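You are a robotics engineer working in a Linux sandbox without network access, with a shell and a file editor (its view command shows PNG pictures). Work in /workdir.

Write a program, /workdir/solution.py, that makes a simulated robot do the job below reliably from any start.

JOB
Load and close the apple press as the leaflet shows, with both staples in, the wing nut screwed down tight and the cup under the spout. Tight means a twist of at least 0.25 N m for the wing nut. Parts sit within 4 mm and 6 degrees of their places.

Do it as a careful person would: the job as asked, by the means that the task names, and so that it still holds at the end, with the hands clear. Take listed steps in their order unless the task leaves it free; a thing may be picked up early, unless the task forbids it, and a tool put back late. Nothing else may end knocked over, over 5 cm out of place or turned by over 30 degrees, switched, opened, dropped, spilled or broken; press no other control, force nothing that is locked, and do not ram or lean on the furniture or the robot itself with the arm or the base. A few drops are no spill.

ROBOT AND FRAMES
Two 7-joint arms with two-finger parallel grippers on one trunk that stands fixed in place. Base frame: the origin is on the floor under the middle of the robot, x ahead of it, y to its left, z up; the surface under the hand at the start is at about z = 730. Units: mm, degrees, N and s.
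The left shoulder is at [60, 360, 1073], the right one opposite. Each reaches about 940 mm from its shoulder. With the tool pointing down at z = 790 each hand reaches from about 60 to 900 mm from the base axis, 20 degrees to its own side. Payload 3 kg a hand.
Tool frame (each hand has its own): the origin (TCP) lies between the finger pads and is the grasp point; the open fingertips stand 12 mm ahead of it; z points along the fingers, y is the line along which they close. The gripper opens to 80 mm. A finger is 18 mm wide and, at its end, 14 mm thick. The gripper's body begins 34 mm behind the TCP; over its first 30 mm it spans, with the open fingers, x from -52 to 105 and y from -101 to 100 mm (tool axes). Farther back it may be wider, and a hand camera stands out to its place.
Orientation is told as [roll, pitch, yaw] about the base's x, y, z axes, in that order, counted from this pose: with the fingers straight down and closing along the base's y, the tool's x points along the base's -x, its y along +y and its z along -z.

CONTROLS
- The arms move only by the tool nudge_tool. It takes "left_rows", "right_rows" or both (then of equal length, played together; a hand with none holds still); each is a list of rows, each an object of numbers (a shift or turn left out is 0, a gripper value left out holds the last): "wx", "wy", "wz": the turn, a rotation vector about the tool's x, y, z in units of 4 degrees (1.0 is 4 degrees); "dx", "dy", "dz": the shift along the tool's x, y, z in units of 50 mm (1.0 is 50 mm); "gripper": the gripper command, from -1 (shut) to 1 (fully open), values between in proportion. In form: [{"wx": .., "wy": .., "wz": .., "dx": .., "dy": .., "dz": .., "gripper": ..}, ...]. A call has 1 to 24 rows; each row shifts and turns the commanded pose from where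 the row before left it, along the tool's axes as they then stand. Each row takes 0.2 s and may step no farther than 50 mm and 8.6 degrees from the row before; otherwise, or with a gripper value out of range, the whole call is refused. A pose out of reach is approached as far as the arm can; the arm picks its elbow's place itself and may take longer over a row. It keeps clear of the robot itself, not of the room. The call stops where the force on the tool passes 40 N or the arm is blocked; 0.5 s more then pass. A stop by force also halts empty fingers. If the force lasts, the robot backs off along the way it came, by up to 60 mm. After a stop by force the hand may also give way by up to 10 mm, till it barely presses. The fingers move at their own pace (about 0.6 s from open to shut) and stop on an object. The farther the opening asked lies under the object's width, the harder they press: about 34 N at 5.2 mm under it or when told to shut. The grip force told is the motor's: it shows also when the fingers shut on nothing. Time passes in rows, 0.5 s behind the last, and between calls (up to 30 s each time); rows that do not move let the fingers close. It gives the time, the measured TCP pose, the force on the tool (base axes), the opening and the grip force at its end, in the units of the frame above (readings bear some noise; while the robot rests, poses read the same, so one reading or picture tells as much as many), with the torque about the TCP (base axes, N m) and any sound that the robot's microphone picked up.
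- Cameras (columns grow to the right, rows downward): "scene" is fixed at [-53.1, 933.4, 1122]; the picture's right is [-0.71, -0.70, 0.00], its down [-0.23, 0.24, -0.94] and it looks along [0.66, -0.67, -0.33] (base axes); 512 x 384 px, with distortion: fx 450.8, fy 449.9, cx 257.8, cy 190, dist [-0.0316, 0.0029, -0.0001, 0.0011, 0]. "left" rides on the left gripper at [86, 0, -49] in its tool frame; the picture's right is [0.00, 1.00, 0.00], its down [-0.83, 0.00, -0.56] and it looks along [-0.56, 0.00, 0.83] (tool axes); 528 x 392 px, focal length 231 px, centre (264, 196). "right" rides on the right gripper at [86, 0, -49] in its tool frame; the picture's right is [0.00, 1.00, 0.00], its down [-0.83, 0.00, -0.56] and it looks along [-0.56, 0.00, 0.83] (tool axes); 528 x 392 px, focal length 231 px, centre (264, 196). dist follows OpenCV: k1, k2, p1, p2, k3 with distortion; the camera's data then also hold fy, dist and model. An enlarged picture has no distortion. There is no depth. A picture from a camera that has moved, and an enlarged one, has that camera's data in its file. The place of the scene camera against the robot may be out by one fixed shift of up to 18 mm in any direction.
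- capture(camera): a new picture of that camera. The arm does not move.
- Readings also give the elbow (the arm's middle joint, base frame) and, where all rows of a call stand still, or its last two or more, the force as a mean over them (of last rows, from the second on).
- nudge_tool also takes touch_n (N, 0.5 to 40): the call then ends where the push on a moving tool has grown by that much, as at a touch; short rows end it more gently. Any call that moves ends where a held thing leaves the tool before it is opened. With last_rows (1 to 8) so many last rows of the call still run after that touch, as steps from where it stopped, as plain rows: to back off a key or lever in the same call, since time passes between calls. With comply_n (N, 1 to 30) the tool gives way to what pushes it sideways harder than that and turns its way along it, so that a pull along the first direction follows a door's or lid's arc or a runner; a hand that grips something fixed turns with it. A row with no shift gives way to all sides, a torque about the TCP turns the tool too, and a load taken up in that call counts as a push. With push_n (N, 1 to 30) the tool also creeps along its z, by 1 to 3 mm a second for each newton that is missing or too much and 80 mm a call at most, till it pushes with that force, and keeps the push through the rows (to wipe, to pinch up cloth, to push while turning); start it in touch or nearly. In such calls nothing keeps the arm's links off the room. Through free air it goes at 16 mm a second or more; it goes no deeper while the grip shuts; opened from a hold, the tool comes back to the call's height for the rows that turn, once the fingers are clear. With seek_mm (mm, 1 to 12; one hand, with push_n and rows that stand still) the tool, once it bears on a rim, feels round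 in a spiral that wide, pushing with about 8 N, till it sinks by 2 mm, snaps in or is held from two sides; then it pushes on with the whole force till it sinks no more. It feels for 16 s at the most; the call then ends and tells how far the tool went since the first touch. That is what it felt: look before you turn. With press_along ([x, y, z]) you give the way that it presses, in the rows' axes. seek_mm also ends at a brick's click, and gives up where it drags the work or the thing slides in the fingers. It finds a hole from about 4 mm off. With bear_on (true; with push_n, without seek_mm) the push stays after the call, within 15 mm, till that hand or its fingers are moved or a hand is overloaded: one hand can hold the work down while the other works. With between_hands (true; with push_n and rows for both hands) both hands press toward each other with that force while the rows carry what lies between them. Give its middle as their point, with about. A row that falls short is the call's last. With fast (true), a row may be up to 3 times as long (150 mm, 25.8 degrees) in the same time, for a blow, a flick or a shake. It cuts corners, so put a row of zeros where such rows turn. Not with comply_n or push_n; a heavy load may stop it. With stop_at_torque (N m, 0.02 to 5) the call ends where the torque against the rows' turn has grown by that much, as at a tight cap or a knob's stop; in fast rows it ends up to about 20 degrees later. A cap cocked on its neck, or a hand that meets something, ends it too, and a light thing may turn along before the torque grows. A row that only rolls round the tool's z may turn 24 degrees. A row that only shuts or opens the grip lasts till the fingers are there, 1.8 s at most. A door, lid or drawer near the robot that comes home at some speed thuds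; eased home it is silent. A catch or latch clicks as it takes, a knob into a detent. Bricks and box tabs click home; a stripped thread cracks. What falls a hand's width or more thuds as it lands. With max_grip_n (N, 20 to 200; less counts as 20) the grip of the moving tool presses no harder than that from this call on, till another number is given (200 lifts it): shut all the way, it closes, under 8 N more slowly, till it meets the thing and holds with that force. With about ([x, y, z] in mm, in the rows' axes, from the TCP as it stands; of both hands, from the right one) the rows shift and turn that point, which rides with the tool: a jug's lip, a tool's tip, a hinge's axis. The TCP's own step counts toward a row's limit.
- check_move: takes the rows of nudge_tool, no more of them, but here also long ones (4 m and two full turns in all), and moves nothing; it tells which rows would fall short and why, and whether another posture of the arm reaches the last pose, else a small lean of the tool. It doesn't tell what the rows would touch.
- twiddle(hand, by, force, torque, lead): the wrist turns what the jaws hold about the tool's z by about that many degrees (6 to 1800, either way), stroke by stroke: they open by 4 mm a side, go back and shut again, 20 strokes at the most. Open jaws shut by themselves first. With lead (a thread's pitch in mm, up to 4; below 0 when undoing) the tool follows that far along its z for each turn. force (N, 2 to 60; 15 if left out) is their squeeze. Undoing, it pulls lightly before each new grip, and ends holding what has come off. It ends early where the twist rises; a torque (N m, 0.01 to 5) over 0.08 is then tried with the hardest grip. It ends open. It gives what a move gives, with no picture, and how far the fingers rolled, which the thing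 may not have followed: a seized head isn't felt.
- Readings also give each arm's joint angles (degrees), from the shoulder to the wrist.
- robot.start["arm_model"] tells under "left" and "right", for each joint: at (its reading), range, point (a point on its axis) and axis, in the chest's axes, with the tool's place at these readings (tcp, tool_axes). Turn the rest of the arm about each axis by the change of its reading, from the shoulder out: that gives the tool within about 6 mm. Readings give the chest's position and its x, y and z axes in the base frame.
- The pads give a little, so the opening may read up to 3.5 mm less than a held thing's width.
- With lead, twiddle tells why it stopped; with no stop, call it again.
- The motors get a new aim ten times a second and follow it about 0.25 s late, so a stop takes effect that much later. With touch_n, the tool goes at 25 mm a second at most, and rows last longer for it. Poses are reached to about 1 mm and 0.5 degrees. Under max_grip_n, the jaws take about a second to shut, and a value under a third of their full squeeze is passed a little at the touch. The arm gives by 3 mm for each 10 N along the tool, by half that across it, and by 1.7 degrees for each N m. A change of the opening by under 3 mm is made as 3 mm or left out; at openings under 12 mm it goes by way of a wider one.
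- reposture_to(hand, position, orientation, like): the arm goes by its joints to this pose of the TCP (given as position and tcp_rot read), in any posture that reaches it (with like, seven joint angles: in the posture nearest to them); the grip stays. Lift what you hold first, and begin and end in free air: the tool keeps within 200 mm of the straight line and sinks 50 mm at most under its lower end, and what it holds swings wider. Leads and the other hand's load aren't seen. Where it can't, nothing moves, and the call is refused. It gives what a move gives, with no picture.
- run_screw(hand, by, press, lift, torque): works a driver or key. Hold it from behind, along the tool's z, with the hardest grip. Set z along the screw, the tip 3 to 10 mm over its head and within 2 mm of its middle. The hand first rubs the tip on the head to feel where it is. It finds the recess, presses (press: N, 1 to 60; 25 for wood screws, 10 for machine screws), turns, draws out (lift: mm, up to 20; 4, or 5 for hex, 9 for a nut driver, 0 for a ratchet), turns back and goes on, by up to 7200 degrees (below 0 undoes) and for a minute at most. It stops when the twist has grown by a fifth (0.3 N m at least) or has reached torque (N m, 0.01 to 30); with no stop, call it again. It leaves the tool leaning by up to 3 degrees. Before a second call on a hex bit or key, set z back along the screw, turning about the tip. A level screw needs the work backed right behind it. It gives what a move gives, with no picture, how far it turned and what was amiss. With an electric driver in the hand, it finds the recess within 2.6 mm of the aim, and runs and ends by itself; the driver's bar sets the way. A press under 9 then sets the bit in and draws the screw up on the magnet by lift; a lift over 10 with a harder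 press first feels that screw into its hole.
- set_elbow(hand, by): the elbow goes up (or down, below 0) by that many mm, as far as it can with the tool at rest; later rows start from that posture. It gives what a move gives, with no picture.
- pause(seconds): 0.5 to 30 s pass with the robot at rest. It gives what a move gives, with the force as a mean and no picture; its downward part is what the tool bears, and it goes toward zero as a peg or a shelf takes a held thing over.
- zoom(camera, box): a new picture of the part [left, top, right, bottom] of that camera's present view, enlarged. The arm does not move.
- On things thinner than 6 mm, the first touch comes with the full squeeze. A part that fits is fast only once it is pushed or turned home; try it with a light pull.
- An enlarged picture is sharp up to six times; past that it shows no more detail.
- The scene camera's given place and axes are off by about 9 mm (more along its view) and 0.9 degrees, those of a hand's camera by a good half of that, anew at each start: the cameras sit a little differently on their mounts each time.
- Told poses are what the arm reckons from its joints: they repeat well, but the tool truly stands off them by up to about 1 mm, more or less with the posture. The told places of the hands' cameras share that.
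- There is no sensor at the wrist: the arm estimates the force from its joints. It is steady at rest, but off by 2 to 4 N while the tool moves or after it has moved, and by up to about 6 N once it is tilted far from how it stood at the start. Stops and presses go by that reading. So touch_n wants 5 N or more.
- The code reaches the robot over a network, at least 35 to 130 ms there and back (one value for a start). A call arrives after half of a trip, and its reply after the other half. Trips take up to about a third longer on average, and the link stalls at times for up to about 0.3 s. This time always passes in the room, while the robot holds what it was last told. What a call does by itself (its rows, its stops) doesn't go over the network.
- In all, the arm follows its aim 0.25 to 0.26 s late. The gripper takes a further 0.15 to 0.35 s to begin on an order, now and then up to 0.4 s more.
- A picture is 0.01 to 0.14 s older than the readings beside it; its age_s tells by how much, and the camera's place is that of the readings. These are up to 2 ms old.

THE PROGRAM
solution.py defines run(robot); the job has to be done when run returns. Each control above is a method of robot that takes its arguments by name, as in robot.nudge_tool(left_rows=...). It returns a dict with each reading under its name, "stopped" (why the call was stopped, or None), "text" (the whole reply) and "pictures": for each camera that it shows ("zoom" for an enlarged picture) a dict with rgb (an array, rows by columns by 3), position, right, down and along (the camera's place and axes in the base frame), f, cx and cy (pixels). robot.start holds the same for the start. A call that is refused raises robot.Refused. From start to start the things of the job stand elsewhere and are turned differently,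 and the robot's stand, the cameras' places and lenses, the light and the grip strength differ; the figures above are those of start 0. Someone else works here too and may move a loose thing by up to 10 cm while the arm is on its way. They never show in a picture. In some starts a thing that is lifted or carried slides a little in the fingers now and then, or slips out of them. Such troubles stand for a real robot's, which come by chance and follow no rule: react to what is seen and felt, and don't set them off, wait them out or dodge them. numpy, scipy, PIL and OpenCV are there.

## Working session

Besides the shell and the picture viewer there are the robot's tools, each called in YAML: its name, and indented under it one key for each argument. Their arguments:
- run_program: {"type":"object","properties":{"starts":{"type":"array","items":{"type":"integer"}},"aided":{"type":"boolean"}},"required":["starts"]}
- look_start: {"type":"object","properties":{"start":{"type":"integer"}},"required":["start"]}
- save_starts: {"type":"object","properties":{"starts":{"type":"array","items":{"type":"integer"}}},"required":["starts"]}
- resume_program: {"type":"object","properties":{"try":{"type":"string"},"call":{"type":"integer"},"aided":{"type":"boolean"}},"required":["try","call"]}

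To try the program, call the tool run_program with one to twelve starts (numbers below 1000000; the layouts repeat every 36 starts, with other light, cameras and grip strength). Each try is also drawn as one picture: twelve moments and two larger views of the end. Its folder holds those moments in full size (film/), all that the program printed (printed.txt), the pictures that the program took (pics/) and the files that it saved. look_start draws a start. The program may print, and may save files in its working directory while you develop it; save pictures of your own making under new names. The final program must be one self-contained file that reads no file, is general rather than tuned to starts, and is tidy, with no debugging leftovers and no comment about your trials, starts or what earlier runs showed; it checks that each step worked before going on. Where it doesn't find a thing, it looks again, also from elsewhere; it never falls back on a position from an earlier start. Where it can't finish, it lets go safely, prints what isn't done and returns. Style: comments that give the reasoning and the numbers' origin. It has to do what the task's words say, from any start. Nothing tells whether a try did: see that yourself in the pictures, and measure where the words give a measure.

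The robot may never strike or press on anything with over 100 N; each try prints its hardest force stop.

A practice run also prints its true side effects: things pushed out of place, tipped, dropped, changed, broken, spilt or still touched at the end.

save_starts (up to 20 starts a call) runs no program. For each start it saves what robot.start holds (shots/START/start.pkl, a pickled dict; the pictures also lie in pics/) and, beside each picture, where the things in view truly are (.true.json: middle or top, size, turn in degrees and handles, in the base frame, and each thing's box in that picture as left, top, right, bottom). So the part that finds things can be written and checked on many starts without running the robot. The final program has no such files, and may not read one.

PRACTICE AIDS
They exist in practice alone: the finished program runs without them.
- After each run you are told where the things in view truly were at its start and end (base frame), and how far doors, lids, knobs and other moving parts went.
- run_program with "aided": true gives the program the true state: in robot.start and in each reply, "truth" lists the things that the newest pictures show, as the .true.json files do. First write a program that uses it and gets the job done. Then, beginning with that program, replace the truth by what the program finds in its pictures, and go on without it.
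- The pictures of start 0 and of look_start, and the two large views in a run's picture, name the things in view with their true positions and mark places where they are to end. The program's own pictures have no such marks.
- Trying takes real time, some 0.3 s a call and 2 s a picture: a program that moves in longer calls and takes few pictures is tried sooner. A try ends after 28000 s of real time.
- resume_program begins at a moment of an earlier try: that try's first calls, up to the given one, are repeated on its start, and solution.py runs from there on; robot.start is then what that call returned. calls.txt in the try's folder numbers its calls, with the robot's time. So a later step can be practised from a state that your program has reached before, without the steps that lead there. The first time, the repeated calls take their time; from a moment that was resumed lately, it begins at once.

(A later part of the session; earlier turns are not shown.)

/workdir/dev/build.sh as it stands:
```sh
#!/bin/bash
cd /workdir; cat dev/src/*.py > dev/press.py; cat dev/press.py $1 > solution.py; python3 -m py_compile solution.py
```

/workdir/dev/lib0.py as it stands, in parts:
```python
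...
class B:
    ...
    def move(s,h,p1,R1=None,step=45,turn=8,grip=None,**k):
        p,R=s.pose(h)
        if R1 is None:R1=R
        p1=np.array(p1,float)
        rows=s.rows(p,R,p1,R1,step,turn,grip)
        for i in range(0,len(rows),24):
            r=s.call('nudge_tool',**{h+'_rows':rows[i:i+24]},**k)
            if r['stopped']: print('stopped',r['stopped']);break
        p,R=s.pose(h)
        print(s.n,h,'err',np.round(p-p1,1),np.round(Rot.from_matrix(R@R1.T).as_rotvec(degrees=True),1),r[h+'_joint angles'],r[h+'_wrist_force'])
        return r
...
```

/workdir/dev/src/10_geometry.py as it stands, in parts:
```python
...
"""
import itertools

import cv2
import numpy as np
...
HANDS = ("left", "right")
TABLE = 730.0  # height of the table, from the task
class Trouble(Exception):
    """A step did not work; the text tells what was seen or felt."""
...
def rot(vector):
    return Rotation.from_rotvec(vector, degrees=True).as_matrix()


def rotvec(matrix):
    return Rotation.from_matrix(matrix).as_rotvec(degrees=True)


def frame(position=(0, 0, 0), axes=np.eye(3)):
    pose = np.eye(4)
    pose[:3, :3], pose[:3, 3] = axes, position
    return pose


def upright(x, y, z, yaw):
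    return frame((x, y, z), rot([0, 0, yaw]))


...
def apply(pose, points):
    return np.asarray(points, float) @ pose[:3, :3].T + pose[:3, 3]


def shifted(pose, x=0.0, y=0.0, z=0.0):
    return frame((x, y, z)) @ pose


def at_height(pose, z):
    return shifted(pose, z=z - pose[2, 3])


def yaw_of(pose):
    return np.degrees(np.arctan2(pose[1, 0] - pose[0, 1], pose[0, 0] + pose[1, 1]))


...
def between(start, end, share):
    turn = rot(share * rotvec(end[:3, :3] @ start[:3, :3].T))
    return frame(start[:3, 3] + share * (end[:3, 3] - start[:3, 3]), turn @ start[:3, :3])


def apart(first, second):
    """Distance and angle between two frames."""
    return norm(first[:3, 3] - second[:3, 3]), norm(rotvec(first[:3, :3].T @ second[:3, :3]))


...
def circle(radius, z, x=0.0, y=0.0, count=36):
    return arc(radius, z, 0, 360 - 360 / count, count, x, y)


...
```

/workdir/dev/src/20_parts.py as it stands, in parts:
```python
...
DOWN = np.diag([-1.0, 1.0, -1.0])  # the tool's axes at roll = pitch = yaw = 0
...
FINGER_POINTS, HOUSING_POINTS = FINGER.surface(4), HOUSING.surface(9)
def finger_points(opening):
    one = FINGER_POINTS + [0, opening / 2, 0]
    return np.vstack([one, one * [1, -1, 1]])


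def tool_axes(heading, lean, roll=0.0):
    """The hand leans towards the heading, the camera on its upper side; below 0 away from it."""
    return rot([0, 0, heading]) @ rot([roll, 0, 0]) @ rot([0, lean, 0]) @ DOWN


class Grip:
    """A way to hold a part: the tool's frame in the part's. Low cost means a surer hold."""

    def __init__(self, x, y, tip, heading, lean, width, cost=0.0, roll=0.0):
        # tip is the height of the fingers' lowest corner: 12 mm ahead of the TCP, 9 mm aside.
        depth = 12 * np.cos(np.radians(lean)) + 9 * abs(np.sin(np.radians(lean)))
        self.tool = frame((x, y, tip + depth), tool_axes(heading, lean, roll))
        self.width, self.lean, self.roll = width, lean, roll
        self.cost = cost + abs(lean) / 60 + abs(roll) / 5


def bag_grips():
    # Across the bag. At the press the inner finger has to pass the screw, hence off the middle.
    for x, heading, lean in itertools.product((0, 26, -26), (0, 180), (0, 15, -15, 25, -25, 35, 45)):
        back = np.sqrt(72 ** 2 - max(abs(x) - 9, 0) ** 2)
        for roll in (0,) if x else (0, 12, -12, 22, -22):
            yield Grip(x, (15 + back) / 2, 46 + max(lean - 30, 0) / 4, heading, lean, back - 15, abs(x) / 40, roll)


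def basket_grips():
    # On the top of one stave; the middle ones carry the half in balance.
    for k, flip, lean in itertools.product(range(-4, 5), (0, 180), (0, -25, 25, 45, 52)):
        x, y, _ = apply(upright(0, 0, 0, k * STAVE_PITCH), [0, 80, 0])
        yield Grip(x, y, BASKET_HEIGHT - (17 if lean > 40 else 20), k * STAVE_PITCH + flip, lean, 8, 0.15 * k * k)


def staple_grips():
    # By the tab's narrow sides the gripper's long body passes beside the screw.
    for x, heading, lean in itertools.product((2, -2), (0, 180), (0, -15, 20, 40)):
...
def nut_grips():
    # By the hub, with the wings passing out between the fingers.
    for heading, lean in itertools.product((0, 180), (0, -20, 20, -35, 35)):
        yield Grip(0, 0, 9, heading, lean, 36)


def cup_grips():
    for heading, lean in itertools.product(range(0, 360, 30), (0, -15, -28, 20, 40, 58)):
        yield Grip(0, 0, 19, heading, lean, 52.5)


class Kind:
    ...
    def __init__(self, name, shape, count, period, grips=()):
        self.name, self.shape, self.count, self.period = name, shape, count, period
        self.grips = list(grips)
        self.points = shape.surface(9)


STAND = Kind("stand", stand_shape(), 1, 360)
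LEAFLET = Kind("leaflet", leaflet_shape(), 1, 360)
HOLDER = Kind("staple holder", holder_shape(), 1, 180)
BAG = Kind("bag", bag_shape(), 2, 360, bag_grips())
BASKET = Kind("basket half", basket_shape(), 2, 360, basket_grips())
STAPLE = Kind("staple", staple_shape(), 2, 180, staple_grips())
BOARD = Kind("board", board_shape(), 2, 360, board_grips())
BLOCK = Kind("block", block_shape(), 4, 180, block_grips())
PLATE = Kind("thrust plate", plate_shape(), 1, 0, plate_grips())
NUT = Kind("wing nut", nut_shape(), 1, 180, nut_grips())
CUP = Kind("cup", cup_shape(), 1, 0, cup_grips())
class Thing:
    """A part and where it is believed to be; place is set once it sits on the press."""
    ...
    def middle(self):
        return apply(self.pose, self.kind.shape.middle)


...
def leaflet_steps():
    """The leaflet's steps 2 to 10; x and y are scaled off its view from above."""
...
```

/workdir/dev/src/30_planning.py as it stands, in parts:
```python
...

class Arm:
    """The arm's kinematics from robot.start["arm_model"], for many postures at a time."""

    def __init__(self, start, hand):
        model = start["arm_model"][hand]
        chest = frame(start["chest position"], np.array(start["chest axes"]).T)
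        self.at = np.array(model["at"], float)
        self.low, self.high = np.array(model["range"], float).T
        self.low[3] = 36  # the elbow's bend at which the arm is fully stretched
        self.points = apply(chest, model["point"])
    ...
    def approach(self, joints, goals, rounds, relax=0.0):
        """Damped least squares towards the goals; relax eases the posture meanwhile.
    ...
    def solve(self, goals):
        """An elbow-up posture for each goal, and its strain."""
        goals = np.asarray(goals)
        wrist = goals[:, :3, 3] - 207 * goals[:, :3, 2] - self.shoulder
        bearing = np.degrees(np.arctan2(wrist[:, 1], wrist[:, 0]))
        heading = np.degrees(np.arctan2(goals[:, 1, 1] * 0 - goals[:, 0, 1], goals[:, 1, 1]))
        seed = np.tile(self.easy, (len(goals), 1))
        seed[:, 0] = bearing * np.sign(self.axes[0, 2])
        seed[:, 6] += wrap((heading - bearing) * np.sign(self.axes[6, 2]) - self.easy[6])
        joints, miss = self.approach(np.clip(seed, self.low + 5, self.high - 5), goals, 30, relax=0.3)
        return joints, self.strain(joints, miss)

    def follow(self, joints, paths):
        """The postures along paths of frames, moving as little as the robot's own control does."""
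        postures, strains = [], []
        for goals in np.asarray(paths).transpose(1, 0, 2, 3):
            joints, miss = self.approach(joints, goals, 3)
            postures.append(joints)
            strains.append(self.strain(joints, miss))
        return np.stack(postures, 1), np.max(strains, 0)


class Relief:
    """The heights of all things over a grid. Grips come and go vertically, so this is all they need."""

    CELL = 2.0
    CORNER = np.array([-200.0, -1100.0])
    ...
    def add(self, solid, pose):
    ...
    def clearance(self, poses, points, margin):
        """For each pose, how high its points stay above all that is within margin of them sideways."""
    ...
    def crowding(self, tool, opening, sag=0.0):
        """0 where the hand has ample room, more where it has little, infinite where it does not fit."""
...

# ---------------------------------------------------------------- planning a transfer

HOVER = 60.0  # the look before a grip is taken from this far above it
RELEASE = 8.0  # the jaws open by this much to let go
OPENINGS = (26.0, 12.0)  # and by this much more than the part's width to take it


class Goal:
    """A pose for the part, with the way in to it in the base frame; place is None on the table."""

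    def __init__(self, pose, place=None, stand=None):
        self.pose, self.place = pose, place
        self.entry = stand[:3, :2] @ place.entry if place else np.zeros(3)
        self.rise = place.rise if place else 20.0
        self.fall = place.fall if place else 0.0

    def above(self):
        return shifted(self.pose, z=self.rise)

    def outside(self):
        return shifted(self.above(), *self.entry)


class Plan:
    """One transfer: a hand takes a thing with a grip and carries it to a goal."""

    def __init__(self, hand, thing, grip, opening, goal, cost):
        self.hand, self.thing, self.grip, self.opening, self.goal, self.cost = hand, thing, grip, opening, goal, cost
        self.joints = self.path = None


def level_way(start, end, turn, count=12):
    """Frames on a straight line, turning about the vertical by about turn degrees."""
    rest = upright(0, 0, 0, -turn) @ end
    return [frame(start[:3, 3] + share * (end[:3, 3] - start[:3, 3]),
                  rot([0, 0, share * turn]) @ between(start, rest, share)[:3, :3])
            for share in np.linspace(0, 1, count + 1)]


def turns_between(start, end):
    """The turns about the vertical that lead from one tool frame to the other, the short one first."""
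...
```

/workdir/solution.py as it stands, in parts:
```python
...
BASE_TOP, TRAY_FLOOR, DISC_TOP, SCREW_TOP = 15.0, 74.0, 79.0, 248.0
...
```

```bash
cd /workdir; cat > dev/src/40_hands.py <<'E'


# ---------------------------------------------------------------- moving the hands

class Link:
    """The robot, with the latest of each reading."""

    def __init__(self, robot):
        self.robot, self.readings = robot, dict(robot.start)

    def call(self, tool, **arguments):
        try:
            reply = getattr(self.robot, tool)(**arguments)
        except self.robot.Refused as refusal:
            raise Trouble(f"{tool} was refused: {refusal}") from None
        self.readings.update(reply)
        return reply


def rows_along(start, way, step, turn):
    """Rows from start through the frames of the way, at most step mm and turn degrees each."""
    rows = []
    for goal in way:
        distance, angle = apart(start, goal)
        count = int(np.ceil(max(distance / step, angle / turn, 1e-6)))
        poses = [between(start, goal, k / count) for k in range(count + 1)]
        for before, after in zip(poses, poses[1:]):
            change = inv(before) @ after
            values = map(float, [*change[:3, 3] / 50, *rotvec(change[:3, :3]) / 4])
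            rows.append(dict(zip(("dx", "dy", "dz", "wx", "wy", "wz"), values)))
        start = goal
    return rows


class Hand:
    TOUCH = 7.0  # clear of the 2 to 4 N by which the force of a moving arm is off

    def __init__(self, link, name):
        self.link, self.name = link, name
        self.arm = Arm(link.readings, name)

    def reading(self, key):
        return np.array(self.link.readings[f"{self.name}_{key}"], float)

    @property
    def pose(self):
        axes = Rotation.from_euler("xyz", self.reading("tcp_rot"), degrees=True).as_matrix() @ DOWN
        return frame(self.reading("position"), axes)

    @property
    def joints(self):
        return self.reading("joint angles")

    @property
    def width(self):
        return float(self.reading("grip_width"))

    def play(self, rows, **options):
        """Plays any number of rows and tells why they stopped, if they did."""
        for first in range(0, len(rows), 24):
            stopped = self.link.call("nudge_tool", **{f"{self.name}_rows": rows[first:first + 24]}, **options)["stopped"]
            if stopped:
                return stopped
        return None

    def move(self, *way, step=40.0, turn=8.0):
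        stopped = self.play(rows_along(self.pose, way, step, turn))
        distance, angle = apart(self.pose, way[-1])
        if stopped or distance > 8 or angle > 3:
            raise Trouble(f"the {self.name} hand ended {distance:.0f} mm short ({stopped or 'out of reach'})")

    def feel(self, goal, step=5.0, touch=TOUCH):
        """Moves gently towards the goal and tells whether something was touched on the way."""
        return bool(self.play(rows_along(self.pose, [goal], step, 2.0), touch_n=touch))

    def settle(self, goal):
        """The joints stick by up to 1 mm; a few more steps take that out."""
        for _ in range(3):
            distance, angle = apart(self.pose, goal)
            if distance < 0.45 and angle < 0.35:
                return
            self.move(goal, step=10.0, turn=3.0)

    def reaches(self, way):
        reply = self.link.call("check_move", **{f"{self.name}_rows": rows_along(self.pose, way, 1000.0, 90.0)})
        return "every row is in reach" in reply["text"]

    def reposture(self, goal, joints):
        angles = Rotation.from_matrix(goal[:3, :3] @ DOWN).as_euler("xyz", degrees=True)
        self.link.call("reposture_to", hand=self.name, position=goal[:3, 3].tolist(),
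                       orientation=angles.tolist(), like=joints.tolist())

    def jaws(self, opening):
        self.play([{"gripper": float(np.clip(opening / 40 - 1, -1, 1))}])
E
python3 - <<'E'
import re
p='/workdir/dev/src/30_planning.py'
s=open(p).read()
s=s.replace("heading = np.degrees(np.arctan2(goals[:, 1, 1] * 0 - goals[:, 0, 1], goals[:, 1, 1]))","heading = np.degrees(np.arctan2(-goals[:, 0, 1], goals[:, 1, 1]))")
i=s.index("# ---------------------------------------------------------------- planning a transfer")
s=s[:i]+'''# ---------------------------------------------------------------- planning a transfer

HOVER = 60.0  # the look before a grip is taken from this far above it
RELEASE = 8.0  # the jaws open by this much to let go
OPENINGS = (26.0, 12.0)  # and by this much more than the part's width to take it
DETOUR = 2.5  # the cost of putting a part down on the way, on the scale of strain and crowding


class Goal:
    """A pose for the part, with the way in to it in the base frame; place is None on the table."""

    def __init__(self, pose, place=None, stand=None):
        self.pose, self.place = pose, place
        self.entry = stand[:3, :2] @ place.entry if place else np.zeros(3)
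        self.rise = place.rise if place else 20.0
        self.fall = place.fall if place else 0.0

    def above(self):
        return shifted(self.pose, z=self.rise)

    def outside(self):
        return shifted(self.above(), *self.entry)


@dataclass
class Plan:
    """One transfer: a hand takes a thing with a grip and carries it to a goal."""

    hand: str
    thing: Thing
    grip: Grip
    opening: float
    goal: Goal
    cost: float
    turn: float = 0.0  # about the vertical, while carrying
    strain: float = 0.0
    joints: np.ndarray = None  # at the start of the path
    path: list = None  # of the tool, from above the grip to the release


def level_way(start, end, turn, count=12):
    """Frames on a straight line, turning about the vertical by about turn degrees."""
    rest = upright(0, 0, 0, -turn) @ end
    return [frame(start[:3, 3] + share * (end[:3, 3] - start[:3, 3]),
                  rot([0, 0, share * turn]) @ between(start, rest, share)[:3, :3])
            for share in np.linspace(0, 1, count + 1)]


def turns_between(start, end):
    """The turns about the vertical that lead from one tool frame to the other, the short one first."""
    turn = yaw_of(frame(axes=end[:3, :3] @ start[:3, :3].T))
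    return [turn] + ([turn - np.sign(turn) * 360] if abs(turn) > 25 else [])


def way_over(relief, start, end, turn, load):
    """Up, across and down again, 16 mm clear of all things with the hand and the points of its load."""
    steps = int(max(norm(end[:2, 3] - start[:2, 3]) / 25, abs(turn) / 10)) + 2
    across = level_way(at_height(start, 0), at_height(end, 0), turn, steps)
    height = 16 - relief.clearance(across, np.vstack([HOUSING_POINTS, load]), 16).min()
    return level_way(*(at_height(pose, max(pose[2, 3], height)) for pose in (start, end)), turn) + [end]


def load_of(kind, held, width):
    """The points of the fingers and of what they hold, in the tool's frame."""
    return np.vstack([apply(held, kind.points), finger_points(width)])


class Planner:
    """Picks hand, grip and way. A choice is a pair of a hand and a grip."""

    def __init__(self, arms):
        self.arms = arms

    def strains(self, choices, tools):
        """For each choice, the worst strain among its tool frames."""
        strains = np.full(len(choices), np.inf)
        for hand, arm in self.arms.items():
            own = [i for i, choice in enumerate(choices) if choice[0] == hand]
            if own:
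                strains[own] = arm.solve(np.concatenate([tools[i] for i in own]))[1].reshape(len(own), -1).max(1)
        return strains

    def takes(self, poses, choices, relief):
        """For a part at each of the poses, {choice: (opening, cost)} of the choices that fit."""
        options, tools = [], []
        for index, pose in enumerate(poses):
            fits = {grip: self.opening(pose, grip, relief) for grip in {grip: None for _, grip in choices}}
            for choice in choices:
                if fits[choice[1]]:
                    options.append((index, choice, *fits[choice[1]]))
                    tools.append([shifted(pose @ choice[1].tool, z=z) for z in (0, HOVER)])
        found = [{} for _ in poses]
        for (index, choice, opening, cost), strain in zip(options, self.strains([o[1] for o in options], tools)):
            if np.isfinite(strain):
                found[index][choice] = opening, cost + strain
        return found

    @staticmethod
    def opening(pose, grip, relief):
        """The widest opening with which the grip fits, and its cost; None if it does not fit."""
        for extra in OPENINGS:
            # A rolled grip meets the part with the pads' edges, so it needs the full opening.
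            opening = 80.0 if grip.roll else min(80.0, grip.width + extra)
            cost = relief.crowding(pose @ grip.tool, opening, sag=abs(grip.roll))
            if np.isfinite(cost):
                return opening, grip.cost + cost + (OPENINGS[0] - extra) / 20
        return None

    def gives(self, goals, choices, relief):
        """{choice: [(goal, cost)]} of the choices that can put a part down at one of the goals."""
        options, tools = [], []
        for goal in goals:
            fits = {grip: relief.crowding(shifted(goal.pose @ grip.seated, z=goal.fall), grip.width + RELEASE)
                    for grip in {grip: None for _, grip in choices} if grip.exact or not goal.place}
            for choice in choices:
                if np.isfinite(fits.get(choice[1], np.inf)):
                    options.append((choice, goal, fits[choice[1]]))
                    tools.append([goal.pose @ choice[1].seated, shifted(goal.outside() @ choice[1].seated, z=30)])
        found = {}
        for (choice, goal, cost), strain in zip(options, self.strains([o[0] for o in options], tools)):
            if np.isfinite(strain):
                found.setdefault(choice, []).append((goal, cost + strain))
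        return found

    @staticmethod
    def pair(thing, takes, gives):
        return [Plan(choice[0], thing, choice[1], opening, goal, cost + more)
                for choice, (opening, cost) in takes.items() for goal, more in gives.get(choice, [])]

    def route(self, plans, others, tries=30):
        """Those of the cheapest plans whose whole path the arm can follow, the best first.

        others(thing) gives the relief of all things but that one.
        """
        routed = []
        for hand, arm in self.arms.items():
            tried = []
            for plan in sorted((plan for plan in plans if plan.hand == hand), key=lambda plan: plan.cost)[:tries]:
                seated = plan.grip.seated
                take, give = plan.thing.pose @ plan.grip.tool, plan.goal.outside() @ seated
                load = load_of(plan.thing.kind, inv(seated), plan.grip.width)
                for turn in turns_between(take, give):
                    way = way_over(others(plan.thing), shifted(take, z=HOVER), give, turn, load)
                    path = [shifted(take, z=HOVER), take, between(take, way[0], 0.5), *way,
                            plan.goal.above() @ seated, plan.goal.pose @ seated]
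                    tried.append(replace(plan, turn=turn, path=path))
            if tried:
                starts, _ = arm.solve([plan.path[0] for plan in tried])
                _, strains = arm.follow(starts, [plan.path for plan in tried])
                routed += [replace(plan, joints=start, strain=strain, cost=plan.cost + strain + abs(plan.turn) / 360)
                           for plan, start, strain in zip(tried, starts, strains) if np.isfinite(strain)]
        return sorted(routed, key=lambda plan: plan.cost)

    def via_table(self, thing, takes, gives, spots, others):
        """The first legs of transfers in which the thing is put down on one of the spots and taken anew."""
        kind, relief = thing.kind, others(thing)
        onward = {choice: min(cost for _, cost in found) for choice, found in gives.items()}
        first = best_choices({choice: cost for choice, (_, cost) in takes.items()})
        second = best_choices(onward)
        goals = [Goal(upright(*spot, TABLE, yaw) @ frame(-kind.shape.middle * [1, 1, 0]))
                 for spot in spots for yaw in range(0, kind.period or 30, 30)]
        rest = {}
        for goal, retakes in zip(goals, self.takes([goal.pose for goal in goals], second, relief)):
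            if retakes:
                rest[goal] = min(cost + onward[choice] for choice, (_, cost) in retakes.items())
        plans = self.pair(thing, takes, self.gives(list(rest), first, relief))
        return self.route([replace(plan, cost=plan.cost + rest[plan.goal] + DETOUR) for plan in plans], others)


def best_choices(costs, count=4):
    """The cheapest few choices of each hand."""
    ranked = sorted(costs, key=costs.get)
    return [choice for hand in HANDS for choice in [choice for choice in ranked if choice[0] == hand][:count]]


def free_spots(relief, known, radius, count=16):
    """Spots on the table, spread out and with the most room first.

    known are points that surely lie on the table; the spots stay within their hull.
    """
    free = np.zeros(Relief.SHAPE, np.uint8)
    hull = cv2.convexHull(np.int32((np.array(known) - Relief.CORNER) / Relief.CELL)[:, ::-1].copy())
    cv2.fillConvexPoly(free, hull, 1)
    room = np.minimum(cv2.distanceTransform(np.uint8(relief.heights <= TABLE), cv2.DIST_L2, 5) * Relief.CELL,
                      radius + 90) * free
    spots = []
    while len(spots) < count and room.max() > radius + 12:
        i, j = np.unravel_index(room.argmax(), room.shape)
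        spots.append(np.array([i, j]) * Relief.CELL + Relief.CORNER)
        cv2.circle(room, (int(j), int(i)), int(110 / Relief.CELL), 0, -1)
    return spots
'''
open(p,'w').write(s)

p='/workdir/dev/src/10_geometry.py'
s=open(p).read()
s=s.replace("import itertools\n","import itertools\nfrom dataclasses import dataclass, replace\n")
open(p,'w').write(s)

p='/workdir/dev/src/20_parts.py'
s=open(p).read()
old=s[s.index("class Grip:"):s.index("def basket_grips")]
new='''class Grip:
    """A way to hold a part: the tool's frame in the part's. Low cost means a surer hold.

    A grip that is rolled or skewed against the part's faces reaches farther. The part
    then turns to lie flat on the pads (seated), so such a grip is not exact.
    """

    def __init__(self, x, y, tip, heading, lean, width, cost=0.0, roll=0.0, skew=0.0, exact=True):
        # tip is the height of the fingers' lowest corner: 12 mm ahead of the TCP, 9 mm aside.
        depth = 12 * np.cos(np.radians(lean)) + 9 * abs(np.sin(np.radians(lean)))
        self.tool = frame((x, y, tip + depth), tool_axes(heading + skew, lean, roll))
        self.seated = frame((x, y, tip + depth), tool_axes(heading, lean))
        self.width, self.lean, self.roll = width, lean, roll
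        self.exact = exact and not roll and not skew
        self.cost = cost + abs(lean) / 60 + abs(roll) / 5 + abs(skew) / 12


def bag_grips():
    # Across the bag. At the press the inner finger has to pass the screw, hence off the middle.
    for x, heading, lean in itertools.product((0, 26, -26), (0, 180), (0, 15, -15, 25, -25, 35, 45)):
        back = np.sqrt(72 ** 2 - max(abs(x) - 9, 0) ** 2)
        yield Grip(x, (15 + back) / 2, 46 + max(lean - 30, 0) / 4, heading, lean, back - 15, abs(x) / 40)
    for heading, lean, side in itertools.product((0, 180), (0, 25, 45), (1, -1)):
        for roll, skew in ((12, 0), (0, 30), (12, 30), (-12, 30), (20, 30), (-20, 30)):
            yield Grip(0, 43.5, 46 + max(lean - 30, 0) / 4, heading, lean, 57, 0, side * roll, side * skew)


'''
s=s.replace(old,new)
s=s.replace('''        yield Grip(0, 0, 9, heading, lean, 36)''','''        yield Grip(0, 0, 9, heading, lean, 36, exact=not lean)''')
s=s.replace('''    for heading, lean in itertools.product(range(0, 360, 30), (0, -15, -28, 20, 40, 58)):
        yield Grip(0, 0, 19, heading, lean, 52.5)''','''    # A high grip, a little off the middle, keeps even an upright hand clear of the spout.
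    for heading in range(0, 360, 30):
        for lean in (0, -15, -28, 20, 40, 58):
            yield Grip(0, 0, 19, heading, lean, 52.5)
        for lean in (0, -10):
            yield Grip(*rot([0, 0, heading])[:2, 0] * -5, 33, heading, lean, 54, 0.8)''')
s=s.replace('''        self.grips = list(grips)
''','''        self.choices = list(itertools.product(HANDS, grips))
''')
open(p,'w').write(s)
E
cat > dev/lay.py <<'E'
import sys,pickle; sys.path.insert(0,'/workdir/dev')
from press import *
KN={'press stand':(STAND,(40,0)),'basket half':(BASKET,(0,44)),'pomace bag':(BAG,(0,43.5)),'press board':(BOARD,(0,37.7)),'basket staple':(STAPLE,(0,0)),'press block':(BLOCK,(0,0)),'thrust plate':(PLATE,(0,0)),'juice cup':(CUP,(0,0)),'wing nut':(NUT,(0,0)),'staple holder':(HOLDER,(0,0)),'leaflet':(LEAFLET,(0,0))}
def thing(t):
    k,c=KN[t['name']]
    return Thing(k,upright(t['centre'][0],t['centre'][1],t['foot_top_z'][0],t['yaw'])@frame((-c[0],-c[1],0)))
L=pickle.load(open('/workdir/tmp/layouts.pkl','rb'))
def layout(i):
    th=[thing(t) for t in L[i%36]]
    st=[t for t in th if t.kind is STAPLE]
    if len(st)==2:
        p=(st[0].pose[:3,3]+st[1].pose[:3,3])/2; th.append(Thing(HOLDER,upright(p[0],p[1],730,yaw_of(st[0].pose))))
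    return th,pickle.load(open(f'/workdir/shots/{i}/start.pkl','rb'))
E
cat > tmp/p1.py <<'E'
import sys,time; sys.path.insert(0,'/workdir/dev')
from lay import *
for i in map(int,sys.argv[1:]):
    t0=time.time()
    th,start=layout(i); pl=Planner({h:Arm(start,h) for h in HANDS}); stand=[t for t in th if t.kind is STAND][0]
    known=[t.middle()[:2] for t in th]
    out=[]
    for step in leaflet_steps():
        todo=list(step); staged=set()
        while todo:
            kind=todo[0].kind; cand=[t for t in th if t.kind is kind and t.place is None]
            if not cand: break
            rel=Relief(th); cache={}
            def without(t):
                if t not in cache: cache[t]=Relief([x for x in th if x is not t])
                return cache[t]
            goals=[Goal(stand.pose@p,pc,stand.pose) for pc in todo for p in pc.poses()]
            gives=pl.gives(goals,kind.choices,rel)
            takes=dict(zip(cand,pl.takes([t.pose for t in cand],kind.choices,rel)))
            plans=pl.route([p for t in cand for p in pl.pair(t,takes[t],gives)],without)
            if not plans or plans[0].cost>6.5:
                for t in cand:
                    if t not in staged and takes[t] and gives:
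                        plans+=pl.via_table(t,takes[t],gives,free_spots(without(t),known,kind.shape.radius),without)
                plans.sort(key=lambda p:p.cost)
            if plans:
                p=plans[0]; out.append(f"{kind.name[:4]}{'' if p.goal.place else '>T'}:{p.hand[0]}{p.grip.lean}{'' if p.grip.exact else '~'}/{p.cost:.1f}")
                t,g=p.thing,p.goal
            else:
                t=cand[0];g=goals[0]
                mt=min([c for o,c in takes[t].values()],default=99); mg=min([c for v in gives.values() for _,c in v],default=99)
                out.append(f"{kind.name[:4].upper()}[take {mt:.1f} give {mg:.1f}]")
            t.pose=g.pose;t.place=g.place
            if g.place: todo.remove(g.place)
            else: staged.add(t)
    print(i,round(time.time()-t0),' '.join(out),flush=True)
E
dev/build.sh; export OMP_NUM_THREADS=1 OPENBLAS_NUM_THREADS=1; (python3 tmp/p1.py $(seq 0 2 35) > tmp/pa.txt &  python3 tmp/p1.py $(seq 1 2 35) > tmp/pb.txt; wait); sort -n tmp/pa.txt tmp/pb.txt
```

```text
0 11 bag:l25/1.5 bag:l25/2.2 bask:l45/3.4 bask:l45/5.2 stap:l0/0.2 stap:l20/1.0 boar:l0/0.5 boar:r0/1.6 bloc:l35/1.9 bloc:l35/2.6 bloc:l20/1.2 bloc:r-20/1.4 thru:r0/0.4 wing:r0/0.3 cup:l-28/3.3
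1 11 bag:l25/1.6 BAG[take 99.0 give 0.0] bask:l45/3.6 bask:l45/4.7 stap:l0/0.2 stap:l0/0.9 boar:l0/0.8 boar:l0/0.9 bloc:l35/1.9 bloc:l45/1.9 bloc:l-20/1.3 bloc:l20/1.7 thru:l0/0.1 wing>T:r0/2.9 wing:l0/0.2 cup:l-10/3.3
2 15 bag:l-15/1.2 bag:l-25/1.4 bask:l45/4.3 bask:l45/5.8 stap:l0/0.3 stap:l0/0.8 boar:l0/0.9 boar>T:l-20/3.8 boar:l20/1.2 bloc:l45/1.5 bloc:l35/2.1 bloc:l20/1.4 bloc:l20/1.6 thru:r-20/0.7 wing>T:r0/2.6 wing:l0/0.1 cup:r-28/1.6
3 15 bag:l-15/1.3 bag>T:l-15/4.2 bag:l15/1.5 bask:l45/3.4 bask:l45/4.5 stap:l0/0.4 stap:l20/1.0 boar:l0/0.8 boar:r0/1.1 bloc:l45/1.5 bloc:l35/1.7 bloc:r20/1.4 bloc:l20/1.4 thru:r0/0.4 wing:r0/0.3 cup>T:l0/4.3 cup:r-15/2.9
4 11 bag:l-15/1.4 bag:l15/3.2 bask:l45/3.8 bask:l45/3.8 stap:l0/0.3 stap:l0/0.5 boar:l0/0.9 boar:r0/1.0 bloc:l45/1.6 bloc:l45/1.7 bloc:l20/1.2 bloc:r20/1.4 thru:r0/0.2 wing:r0/0.3 cup:l-15/2.2
5 12 bag:l25/1.5 bag:l35/2.3 bask:l45/3.2 bask:l45/3.8 stap:l0/0.1 stap:l20/0.7 boar:l0/0.5 boar:l0/1.0 bloc:l45/1.5 bloc:l45/1.6 bloc:l20/1.1 bloc:l20/1.5 thru:l-20/0.5 wing>T:r0/3.0 wing:l0/0.1 cup:l-28/3.9
6 12 bag:l15/1.6 bag:l15/1.9 bask:l45/3.4 bask:l45/4.3 stap:l0/0.4 stap:l20/0.8 boar:l0/0.7 boar:l20/1.1 bloc:l35/1.4 bloc:l45/1.7 bloc:l20/1.4 bloc:l-20/1.4 thru:r0/0.3 wing:r0/0.2 cup:l58/4.2
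7 11 bag:l25/1.5 bag:l35/2.3 bask:l45/3.9 bask:l45/5.1 stap:l0/0.2 stap:l20/1.1 boar:l0/0.5 boar:r0/1.6 bloc:l45/1.5 bloc:l35/2.3 bloc:l20/1.3 bloc:l-20/1.5 thru:r0/0.3 wing:r0/0.2 cup:l58/2.7
8 10 bag:l-25/1.7 bag:l-15/1.9 bask:l45/3.4 bask:l45/3.5 stap:l0/0.1 stap:l40/1.7 boar:l0/0.5 boar:r0/1.5 bloc:l45/1.7 bloc:l45/3.3 bloc:l-20/1.4 bloc:l45/4.0 thru:r0/0.4 wing:r0/0.2 cup:l-28/1.2
9 13 bag:l25/1.5 bag:l15/2.4 bask:l45/3.2 bask:l45/4.4 stap:l0/0.1 stap:l20/0.7 boar:l0/0.6 boar:l35/2.5 bloc:l35/1.2 bloc:l35/2.3 bloc:l20/1.3 bloc:l20/1.4 thru:l-20/0.7 wing>T:r0/2.9 wing:l0/0.1 cup:l58/2.6
10 14 bag:l-15/1.6 bag>T:l25~/8.5 bag:l-15/1.5 bask:l45/3.5 bask:l45/3.8 stap:l0/0.5 stap:l20/0.8 boar:l0/0.7 boar>T:r-20/3.8 boar:l0/1.3 bloc:l45/1.6 bloc:l35/1.8 bloc:l20/2.4 bloc:l20/1.1 thru:r20/0.7 wing:r0/1.1 cup:l-28/1.0
11 11 bag:l25/1.5 bag:l15/4.4 bask:l45/3.4 bask:l45/5.5 stap:l0/0.2 stap:l40/1.5 boar:r0/0.6 boar:r0/1.3 bloc:l35/1.5 bloc:l35/3.0 bloc:r-20/1.4 bloc:l-20/1.5 thru:r0/0.3 wing:r0/0.2 cup:l-28/2.8
12 11 bag:l25/1.5 bag:l15/1.6 bask:l45/3.3 bask:l45/3.9 stap:l0/0.1 stap:l20/0.7 boar:l0/0.5 boar:l0/1.1 bloc:l35/1.7 bloc:l45/2.1 bloc:l20/1.4 bloc:l20/1.4 thru:r0/0.4 wing:r0/0.2 cup:l-28/2.2
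13 18 bag:l15/2.0 bag>T:l0~/6.7 bag:l25/1.5 bask:l45/3.5 bask:l45/3.8 stap:l0/0.5 stap:l20/0.8 boar:l0/0.8 boar>T:r20/4.3 boar:l20/1.2 bloc:l35/1.7 bloc:l45/1.7 bloc:l-20/1.6 bloc:l20/3.2 thru:r-20/0.5 wing>T:r0/3.0 wing:l0/0.1 cup>T:l0/5.1 cup:r-15/2.1
14 12 bag:l-15/1.7 bag:l25/5.3 bask:l45/3.9 bask:l45/4.8 stap:l0/0.1 stap:l20/0.7 boar:l0/0.6 boar:l0/1.4 bloc:l35/1.5 bloc:r35/2.7 bloc:l20/1.3 bloc:r-20/2.8 thru:l-20/0.7 wing>T:r0/3.0 wing:l0/0.1 cup:l58/3.6
15 12 bag:l25/1.4 bag>T:l0~/6.5 bag:l25/1.7 bask:l45/4.4 bask:l45/5.0 stap:l0/0.4 stap:l0/0.6 boar:r20/1.4 boar:r35/2.6 bloc:l35/2.0 bloc:r45/2.1 bloc:l-20/1.6 bloc:r20/1.9 thru:r0/0.2 wing:r0/0.2 cup:r-28/1.6
16 15 bag:l25/1.7 bag>T:l-15/4.4 bag:l25/1.5 bask:l45/3.5 bask:l45/4.3 stap:l0/0.5 stap:l20/0.9 boar:l0/0.8 boar>T:r20/3.8 boar:r0/1.1 bloc:l45/1.4 bloc:l45/1.8 bloc:l20/1.2 bloc:l-20/1.3 thru:r0/0.3 wing:r0/0.2 cup:l-28/1.5
17 14 bag:l25/1.6 bag>T:l25~/7.1 bag:l15/1.6 bask:l45/3.4 bask:l45/4.4 stap:l0/0.5 stap:l0/0.5 boar:l0/0.8 boar:r0/1.1 bloc:l35/1.4 bloc:l45/1.8 bloc:r20/1.2 bloc:r20/1.4 thru:l0/0.1 wing:r0/0.2 cup>T:l0/5.0 cup:r-15/3.3
18 11 bag:l-25/1.7 bag:l15/2.0 bask:l45/4.1 bask:l45/4.4 stap:l0/0.1 stap:l20/0.7 boar:l0/0.5 boar:l0/1.0 bloc:l45/1.4 bloc:l35/2.3 bloc:l20/1.3 bloc:l45/3.0 thru:l0/0.1 wing>T:r0/3.1 wing:l0/0.1 cup:l58/2.7
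19 17 bag:l-15/1.4 bag:l35/2.5 bask:l45/3.5 bask>T:l25/6.3 bask:l45/3.7 stap:l0/0.3 stap:l0/0.6 boar:l0/0.8 boar>T:r0/3.8 boar:l20/1.4 bloc:l45/1.6 bloc:l-20/2.5 bloc:l20/1.5 bloc:l-20/1.6 thru:r-20/0.8 wing>T:r0/3.1 wing:l0/0.2 cup>T:l0/3.9 cup:r-28/1.3
20 11 bag:l25/1.8 bag:l15/1.9 bask:l45/3.7 bask:l45/3.9 stap:l0/0.4 boar:l0/0.8 boar:r0/1.1 bloc:l45/1.7 bloc:l45/1.8 bloc:r-20/1.3 bloc:r20/1.6 thru:r0/0.3 wing:r0/0.2 cup:l-28/1.1
21 12 bag:l25/1.8 bag:l-25/1.9 bask:l45/4.1 bask:l45/6.3 stap:l0/0.5 stap:l20/0.8 boar:l0/0.7 boar:l45/2.3 bloc:l45/1.5 bloc:l35/1.7 bloc:r-20/1.5 bloc:l45/2.3 thru:r0/0.3 wing:l0/0.2 cup>T:l-15/5.0 cup:r-10/2.7
22 11 bag:l25/1.7 BAG[take 8.8 give 0.0] bask:l45/3.4 bask:l45/5.9 stap:l0/0.1 stap:l40/2.1 boar:r0/0.7 boar:r0/1.5 bloc:l35/1.3 bloc:r35/2.0 bloc:r20/1.2 bloc:r35/2.0 thru:r0/0.3 wing:r0/0.2 cup:l58/2.8
23 14 bag:l25/1.8 bag:l15/2.9 bask:l45/4.2 bask:l45/4.5 stap:l0/0.4 stap:l0/0.7 boar:l0/0.8 boar>T:r0/3.8 boar:l20/1.4 bloc:l35/1.4 bloc:l45/1.8 bloc:l20/1.3 bloc:l-20/1.6 thru:r-20/0.7 wing>T:r0/3.0 wing:l0/0.1 cup:l-15/2.4
24 15 bag:l-15/1.4 bag>T:l45~/11.5 bag:l25/1.5 bask:l45/4.1 bask:l45/4.5 stap:l0/0.3 stap:l20/1.1 boar:l0/0.8 boar>T:r-20/4.5 boar:l20/1.2 bloc:l45/1.6 bloc:l45/2.2 bloc:l20/1.3 bloc:l20/1.4 thru:l0/0.1 wing>T:r0/3.1 wing:l0/0.1 cup:l-10/4.1
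25 10 bag:l25/1.6 bag:l-25/1.7 bask:l45/3.3 bask:l45/4.8 stap:l0/0.1 stap:l20/0.8 boar:l0/0.5 boar:r0/2.4 bloc:l35/1.4 bloc:l45/1.6 bloc:l20/1.3 bloc:r45/2.8 thru:r-20/0.7 wing>T:r0/2.6 wing:l0/0.2 cup:l58/2.7
26 10 bag:l25/1.5 bag:l-15/4.7 bask:l45/3.5 bask:l45/3.5 stap:l0/0.2 stap:l20/0.8 boar:l0/0.5 boar:l0/2.0 bloc:l45/1.4 bloc:l35/2.3 bloc:l-20/1.4 bloc:r-20/1.6 thru:l0/0.2 wing>T:r0/2.6 wing:l0/0.1 cup:l58/3.5
27 11 bag:l25/1.4 bag:l-15/2.0 bask:l45/3.4 bask:l45/3.4 stap:l0/0.2 stap:l40/1.5 boar:l20/0.9 boar:r0/1.6 bloc:l35/2.2 bloc:r35/3.0 bloc:r-20/1.4 bloc:l20/2.2 thru:r0/0.2 wing:l0/0.1 cup:l-28/1.1
28 13 bag:l25/1.5 bag:l15/2.9 bask:l45/3.7 bask:l45/4.3 stap:l0/0.2 stap>T:l25/4.5 stap:r0/0.6 boar:l0/0.5 boar:l35/5.6 bloc:l45/1.6 bloc:l45/2.8 bloc:r-20/1.4 bloc:l20/1.6 thru:r-20/0.7 wing>T:r0/2.6 wing:l0/0.1 cup:l58/3.2
29 13 bag:l15/3.0 bag>T:l25~/7.9 bag:l25/1.6 bask:l45/3.3 bask>T:l0/4.2 bask:r45/6.4 stap:l0/0.1 stap:l40/1.9 boar:r0/1.4 boar:r45/2.3 bloc:l35/1.5 bloc:r35/3.3 bloc:l20/1.4 bloc:r-20/1.5 thru:r0/0.3 wing:r0/0.2 cup:r-28/1.4
30 11 bag:l-25/1.6 bag:l25/1.6 bask:l45/3.4 bask:l45/5.2 stap:l0/0.4 stap:l20/1.3 boar:r0/1.2 boar:l20/1.7 bloc:l45/1.4 bloc:l45/1.6 bloc:r-20/1.3 BLOC[take 99.0 give 0.0] thru:r0/0.4 wing:r0/0.3 cup:l-28/0.8
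31 14 bag:l15/1.6 bag:l25/2.3 bask:l45/3.4 bask:l45/5.5 stap:l0/0.3 stap:l20/4.8 boar:l0/0.8 boar>T:r0/4.0 boar:l45/1.5 bloc:l35/1.7 bloc:r-20/2.6 bloc:r20/1.2 bloc:l20/1.4 thru:l0/0.1 wing:r0/0.3 cup:l-28/1.4
32 9 bag:l-25/1.2 bag:l15/1.7 bask:l45/3.6 bask:l45/3.9 stap:l0/0.4 stap:l0/0.5 boar:l0/0.8 boar:r0/1.1 bloc:l35/1.9 bloc:l35/2.0 bloc:l-20/1.4 bloc:l45/3.1 thru:r0/0.3 wing:r0/0.2
33 15 bag:l35/1.9 bag>T:l45~/10.3 bag:l15/2.0 bask:l45/3.4 bask:l45/4.4 stap:l0/0.2 stap:l20/0.9 boar:l0/0.5 boar>T:r20/3.7 boar:l0/1.3 bloc:l35/1.6 bloc:r35/1.8 bloc:l20/1.5 bloc:l20/2.9 thru:r-20/1.2 wing>T:r0/3.0 wing:l0/0.1 cup:l58/3.7
34 14 bag:l25/1.5 bag>T:l0~/6.5 bag:l25/2.1 bask:l45/4.4 bask:l45/4.5 stap:l0/0.2 stap:l20/0.8 boar:l0/0.5 boar:l35/2.7 bloc:l45/1.8 bloc:l45/2.9 bloc:l20/1.3 bloc:l20/1.4 thru:r-20/0.7 wing>T:r0/2.7 wing:l0/0.1 cup:l58/3.8
35 12 bag:l25/1.6 bag>T:l45~/10.9 bag:l15/1.9 bask:l45/4.1 bask:l45/5.0 stap:l0/0.1 stap:l20/1.0 boar:l0/0.5 boar:r0/1.6 bloc:l35/1.6 bloc:l45/1.6 bloc:r-20/1.8 bloc:r35/2.7 thru:r20/0.7 wing:r0/2.2 cup:r-28/1.3
```

```bash
cd /workdir; python3 - <<'E'
p='/workdir/dev/src/30_planning.py'
s=open(p).read()
s=s.replace('''        """The postures along paths of frames, moving as little as the robot's own control does."""''','''        """The last postures and all strains along paths of frames, moving as little as the robot's control does."""''')
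s=s.replace('''        postures, strains = [], []
        for goals in np.asarray(paths).transpose(1, 0, 2, 3):
            joints, miss = self.approach(joints, goals, 3)
            postures.append(joints)
            strains.append(self.strain(joints, miss))
        return np.stack(postures, 1), np.max(strains, 0)
''','''        strains = []
        for goals in np.asarray(paths).transpose(1, 0, 2, 3):
            joints, miss = self.approach(joints, goals, 3)
            strains.append(self.strain(joints, miss))
        return joints, np.stack(strains, 1)

    def gate(self, pose):
        """A frame turned like this one, within easy reach and 110 mm above the screw."""
        wrist = (pose[:3, 3] - WRIST * pose[:3, 2] - self.shoulder)[:2]
        pull = wrist * (np.clip(norm(wrist), 330, 520) / norm(wrist) - 1)
        return shifted(at_height(pose, TABLE + SCREW_TOP + 110), *pull)
''')
s=s.replace("goals[:, :3, 3] - 207 * goals[:, :3, 2]","goals[:, :3, 3] - WRIST * goals[:, :3, 2]")
s=s.replace('''class Arm:
''','''WRIST = 207.0  # behind the TCP, from the arm's model


class Arm:
''')
s=s.replace('''                _, strains = arm.follow(starts, [plan.path for plan in tried])
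''','''                strains = arm.follow(starts, [plan.path for plan in tried])[1].max(1)
''')
open(p,'w').write(s)
E
cat > dev/phys.py <<'E'


import pickle, time
KN={'press stand':(STAND,(40,0)),'basket half':(BASKET,(0,44)),'pomace bag':(BAG,(0,43.5)),'press board':(BOARD,(0,37.7)),'basket staple':(STAPLE,(0,0)),'press block':(BLOCK,(0,0)),'thrust plate':(PLATE,(0,0)),'juice cup':(CUP,(0,0)),'wing nut':(NUT,(0,0)),'leaflet':(LEAFLET,(0,0))}
def tpose(t):
    k,c=KN[t['name']]
    return upright(t['centre'][0],t['centre'][1],t['foot_top_z'][0],t['yaw'])@frame((-c[0],-c[1],0))
LOG=[]
class LogLink(Link):
    def call(self,tool,**a):
        r=super().call(tool,**a)
        LOG.append((tool,a,dict(r)))
        if r.get('stopped'): print('   [%d] stopped:'%len(LOG),r['stopped'])
        for line in r['text'].split('\n'):
            if 'sound' in line.lower() or 'heard' in line.lower(): print('   [%d]'%len(LOG),line)
        return r
def f1(v): return np.round(np.array(v,float),1).tolist()
class Phys:
    def __init__(self,robot):
        self.link=LogLink(robot); self.hands={n:Hand(self.link,n) for n in HANDS}
        self.planner=Planner({n:h.arm for n,h in self.hands.items()})
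        self.things=[]; self.parked=set(); self.merge(robot.start['truth']); self.notes=[]
    def merge(self,truth):
        for t in truth:
            if t['name'] in KN:
                k=KN[t['name']][0]; p=tpose(t)
                if not any(x.kind is k and norm(x.pose[:3,3]-p[:3,3])<15 for x in self.things): self.things.append(Thing(k,p))
    def relief(self,without=None): return Relief([t for t in self.things if t is not without])
    def travel(self,hand,path,joints=None,strain=None):
        relief,load,arm=self.relief(),finger_points(80),hand.arm
        if joints is None:
            (joints,),(strain,)=arm.solve(path[:1])
        ways=[way_over(relief,hand.pose,path[0],turn,load) for turn in turns_between(hand.pose,path[0])]
        strains=arm.follow(np.tile(hand.joints,(len(ways),1)),[way+path for way in ways])[1]
        worst=np.where(np.isfinite(strains).all(1),strains[:,-len(path):].max(1),np.inf)
        self.parked.discard(hand.name)
        if worst.min()<strain+0.4:
            return hand.move(*ways[worst.argmin()])
        hand.move(*way_over(relief,hand.pose,arm.gate(hand.pose),0,load))
        gate=arm.gate(path[0]); way=way_over(relief,gate,path[0],0,load)
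        hand.reposture(gate,arm.follow(joints[None],[way[::-1]])[0][0])
        hand.move(*way)
    def park(self,hand):
        if hand.name not in self.parked:
            side=np.sign(hand.arm.shoulder[1])
            self.travel(hand,[frame((270,620*side,1100),tool_axes(50*side,0))])
            self.parked.add(hand.name)
    def look(self,hand,thing,tag,guess=None):
        r=self.link.call('capture',camera=hand.name)
        guess=thing.pose if guess is None else guess
        c=[t for t in r['truth'] if t['name'] in KN and KN[t['name']][0] is thing.kind]
        self.notes.append((len(LOG),tag,hand.name,thing.kind.name,guess,[(t.kind.name,t.pose.copy()) for t in self.things],hand.pose,hand.width))
        if not c: print('   ',tag,'not seen'); return guess
        t=min(c,key=lambda t:norm(tpose(t)[:3,3]-guess[:3,3])); p=tpose(t)
        if thing.kind.period: p=p@upright(0,0,0,round((yaw_of(guess)-yaw_of(p))/thing.kind.period)*thing.kind.period)
        else: p=frame(p[:3,3],guess[:3,:3])
        d=inv(guess)@p
        print('   ',len(LOG),tag,'dev',f1(d[:3,3]),'yaw',f1(yaw_of(d)),'tilt',t['tilt'],'z',t['foot_top_z'],'F',f1(hand.reading('wrist_force')),'w',hand.width,'t',self.link.readings['time_s'])
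        return p
    def choose(self,todo,staged):
        pl=self.planner; kind=todo[0].kind; cand=[t for t in self.things if t.kind is kind and t.place is None]
        rel=self.relief(); cache={}
        def without(t):
            if t not in cache: cache[t]=self.relief(t)
            return cache[t]
        goals=[Goal(self.stand.pose@p,pc,self.stand.pose) for pc in todo for p in pc.poses()]
        gives=pl.gives(goals,kind.choices,rel)
        takes=dict(zip(cand,pl.takes([t.pose for t in cand],kind.choices,rel)))
        plans=pl.route([p for t in cand for p in pl.pair(t,takes[t],gives)],without)
        if not plans or plans[0].cost>6.5:
            for t in cand:
                if t not in staged and takes[t] and gives:
                    plans+=pl.via_table(t,takes[t],gives,free_spots(without(t),self.known,kind.shape.radius),without)
            plans.sort(key=lambda p:p.cost)
        return plans[0]
    def transfer(self,plan,stop_before=False):
        hand=self.hands[plan.hand]; thing,grip,goal=plan.thing,plan.grip,plan.goal
        print(len(LOG),'==',thing.kind.name,plan.hand,'lean',grip.lean,'cost',round(plan.cost,1),'place' if goal.place else 'table',f1(goal.pose[:3,3]),'grip',f1(grip.tool[:3,3]))
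        self.park(self.hands[HANDS[1-HANDS.index(plan.hand)]])
        self.travel(hand,plan.path,plan.joints,plan.strain)
        print('    joints',f1(hand.joints),'planned',f1(plan.joints),'reach',hand.reaches(plan.path[1:]))
        hand.jaws(plan.opening)
        z=thing.pose[2,3]; thing.pose=at_height(self.look(hand,thing,'hover'),z)
        tool=thing.pose@grip.tool
        hand.move(shifted(tool,z=HOVER-15))
        if hand.feel(tool): raise Trouble('touch on descent')
        hand.settle(tool)
        self.look(hand,thing,'around')
        hand.jaws(0); print('    width',hand.width,'expected',grip.width,'force',hand.reading('grip_force'))
        held=inv(grip.seated) if not grip.exact else inv(hand.pose)@thing.pose
        hand.move(shifted(hand.pose,z=40),step=12)
        self.look(hand,thing,'lifted',hand.pose@held)
        hand.move(*way_over(self.relief(thing),hand.pose,goal.outside()@inv(held),plan.turn,load_of(thing.kind,held,grip.width)),step=30,turn=7)
        p=self.look(hand,thing,'outside',hand.pose@held)
        if thing.kind not in (STAPLE,): held=inv(hand.pose)@at_height(p,(hand.pose@held)[2,3])
        tool=goal.pose@inv(held)
        hand.move(shifted(tool,z=goal.rise),step=15); hand.settle(shifted(tool,z=goal.rise))
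        self.look(hand,thing,'above',goal.above())
        if stop_before: return hand,tool
        touched=hand.feel(shifted(tool,z=6),step=4) or hand.feel(shifted(tool,z=-12),step=1.2)
        print('    touched',touched,'dz',f1(hand.pose[:3,3]-tool[:3,3]))
        self.look(hand,thing,'down',goal.pose)
        hand.jaws(hand.width+RELEASE+2)
        self.look(hand,thing,'open',goal.pose)
        hand.move(shifted(hand.pose,z=HOVER),step=15)
        thing.pose=self.look(hand,thing,'left',goal.pose); thing.place=goal.place
    def setup(self):
        st=[t for t in self.things if t.kind is STAPLE]
        p=(st[0].pose[:3,3]+st[1].pose[:3,3])/2; self.things.append(Thing(HOLDER,upright(p[0],p[1],730,yaw_of(st[0].pose))))
        self.stand=[t for t in self.things if t.kind is STAND][0]
        self.known=[t.middle()[:2] for t in self.things if t.kind is not LEAFLET]
        print([(t.kind.name,f1(t.pose[:3,3]),f1(yaw_of(t.pose))) for t in self.things])
    def steps(self,steps):
        for step in steps:
            todo=list(step); staged=set()
            while todo:
                plan=self.choose(todo,staged)
                self.transfer(plan)
                if plan.goal.place: todo.remove(plan.goal.place)
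                else: staged.add(plan.thing)
    def save(self):
        pickle.dump((LOG,self.notes),open('log.pkl','wb'))
E
cat > dev/e1.py <<'E'
def run(robot):
    job=Phys(robot)
    try:
        h=job.hands['right']; h.move(frame((450,-200,1150),tool_axes(0,-45))); job.merge(job.link.call('capture',camera='right')['truth'])
        h.move(frame((500,-150,1250),tool_axes(20,-80))); job.merge(job.link.call('capture',camera='right')['truth'])
        h.move(frame((500,-350,1150),tool_axes(20,-80))); job.merge(job.link.call('capture',camera='right')['truth'])
        h.move(frame((450,-250,1100),tool_axes(0,0))); job.merge(job.link.call('capture',camera='right')['truth'])
        if not any(t.kind is LEAFLET for t in job.things): job.things.append(Thing(LEAFLET,upright(917,-128,730,-90)))
        job.setup()
        job.steps(leaflet_steps()[:7])
    except Trouble as e: print('TROUBLE',e)
    finally: job.save()
E
cat dev/phys.py dev/e1.py > tmp/x.py; dev/build.sh tmp/x.py; python3 -c "
import solution"
```

```text
(no output)
```

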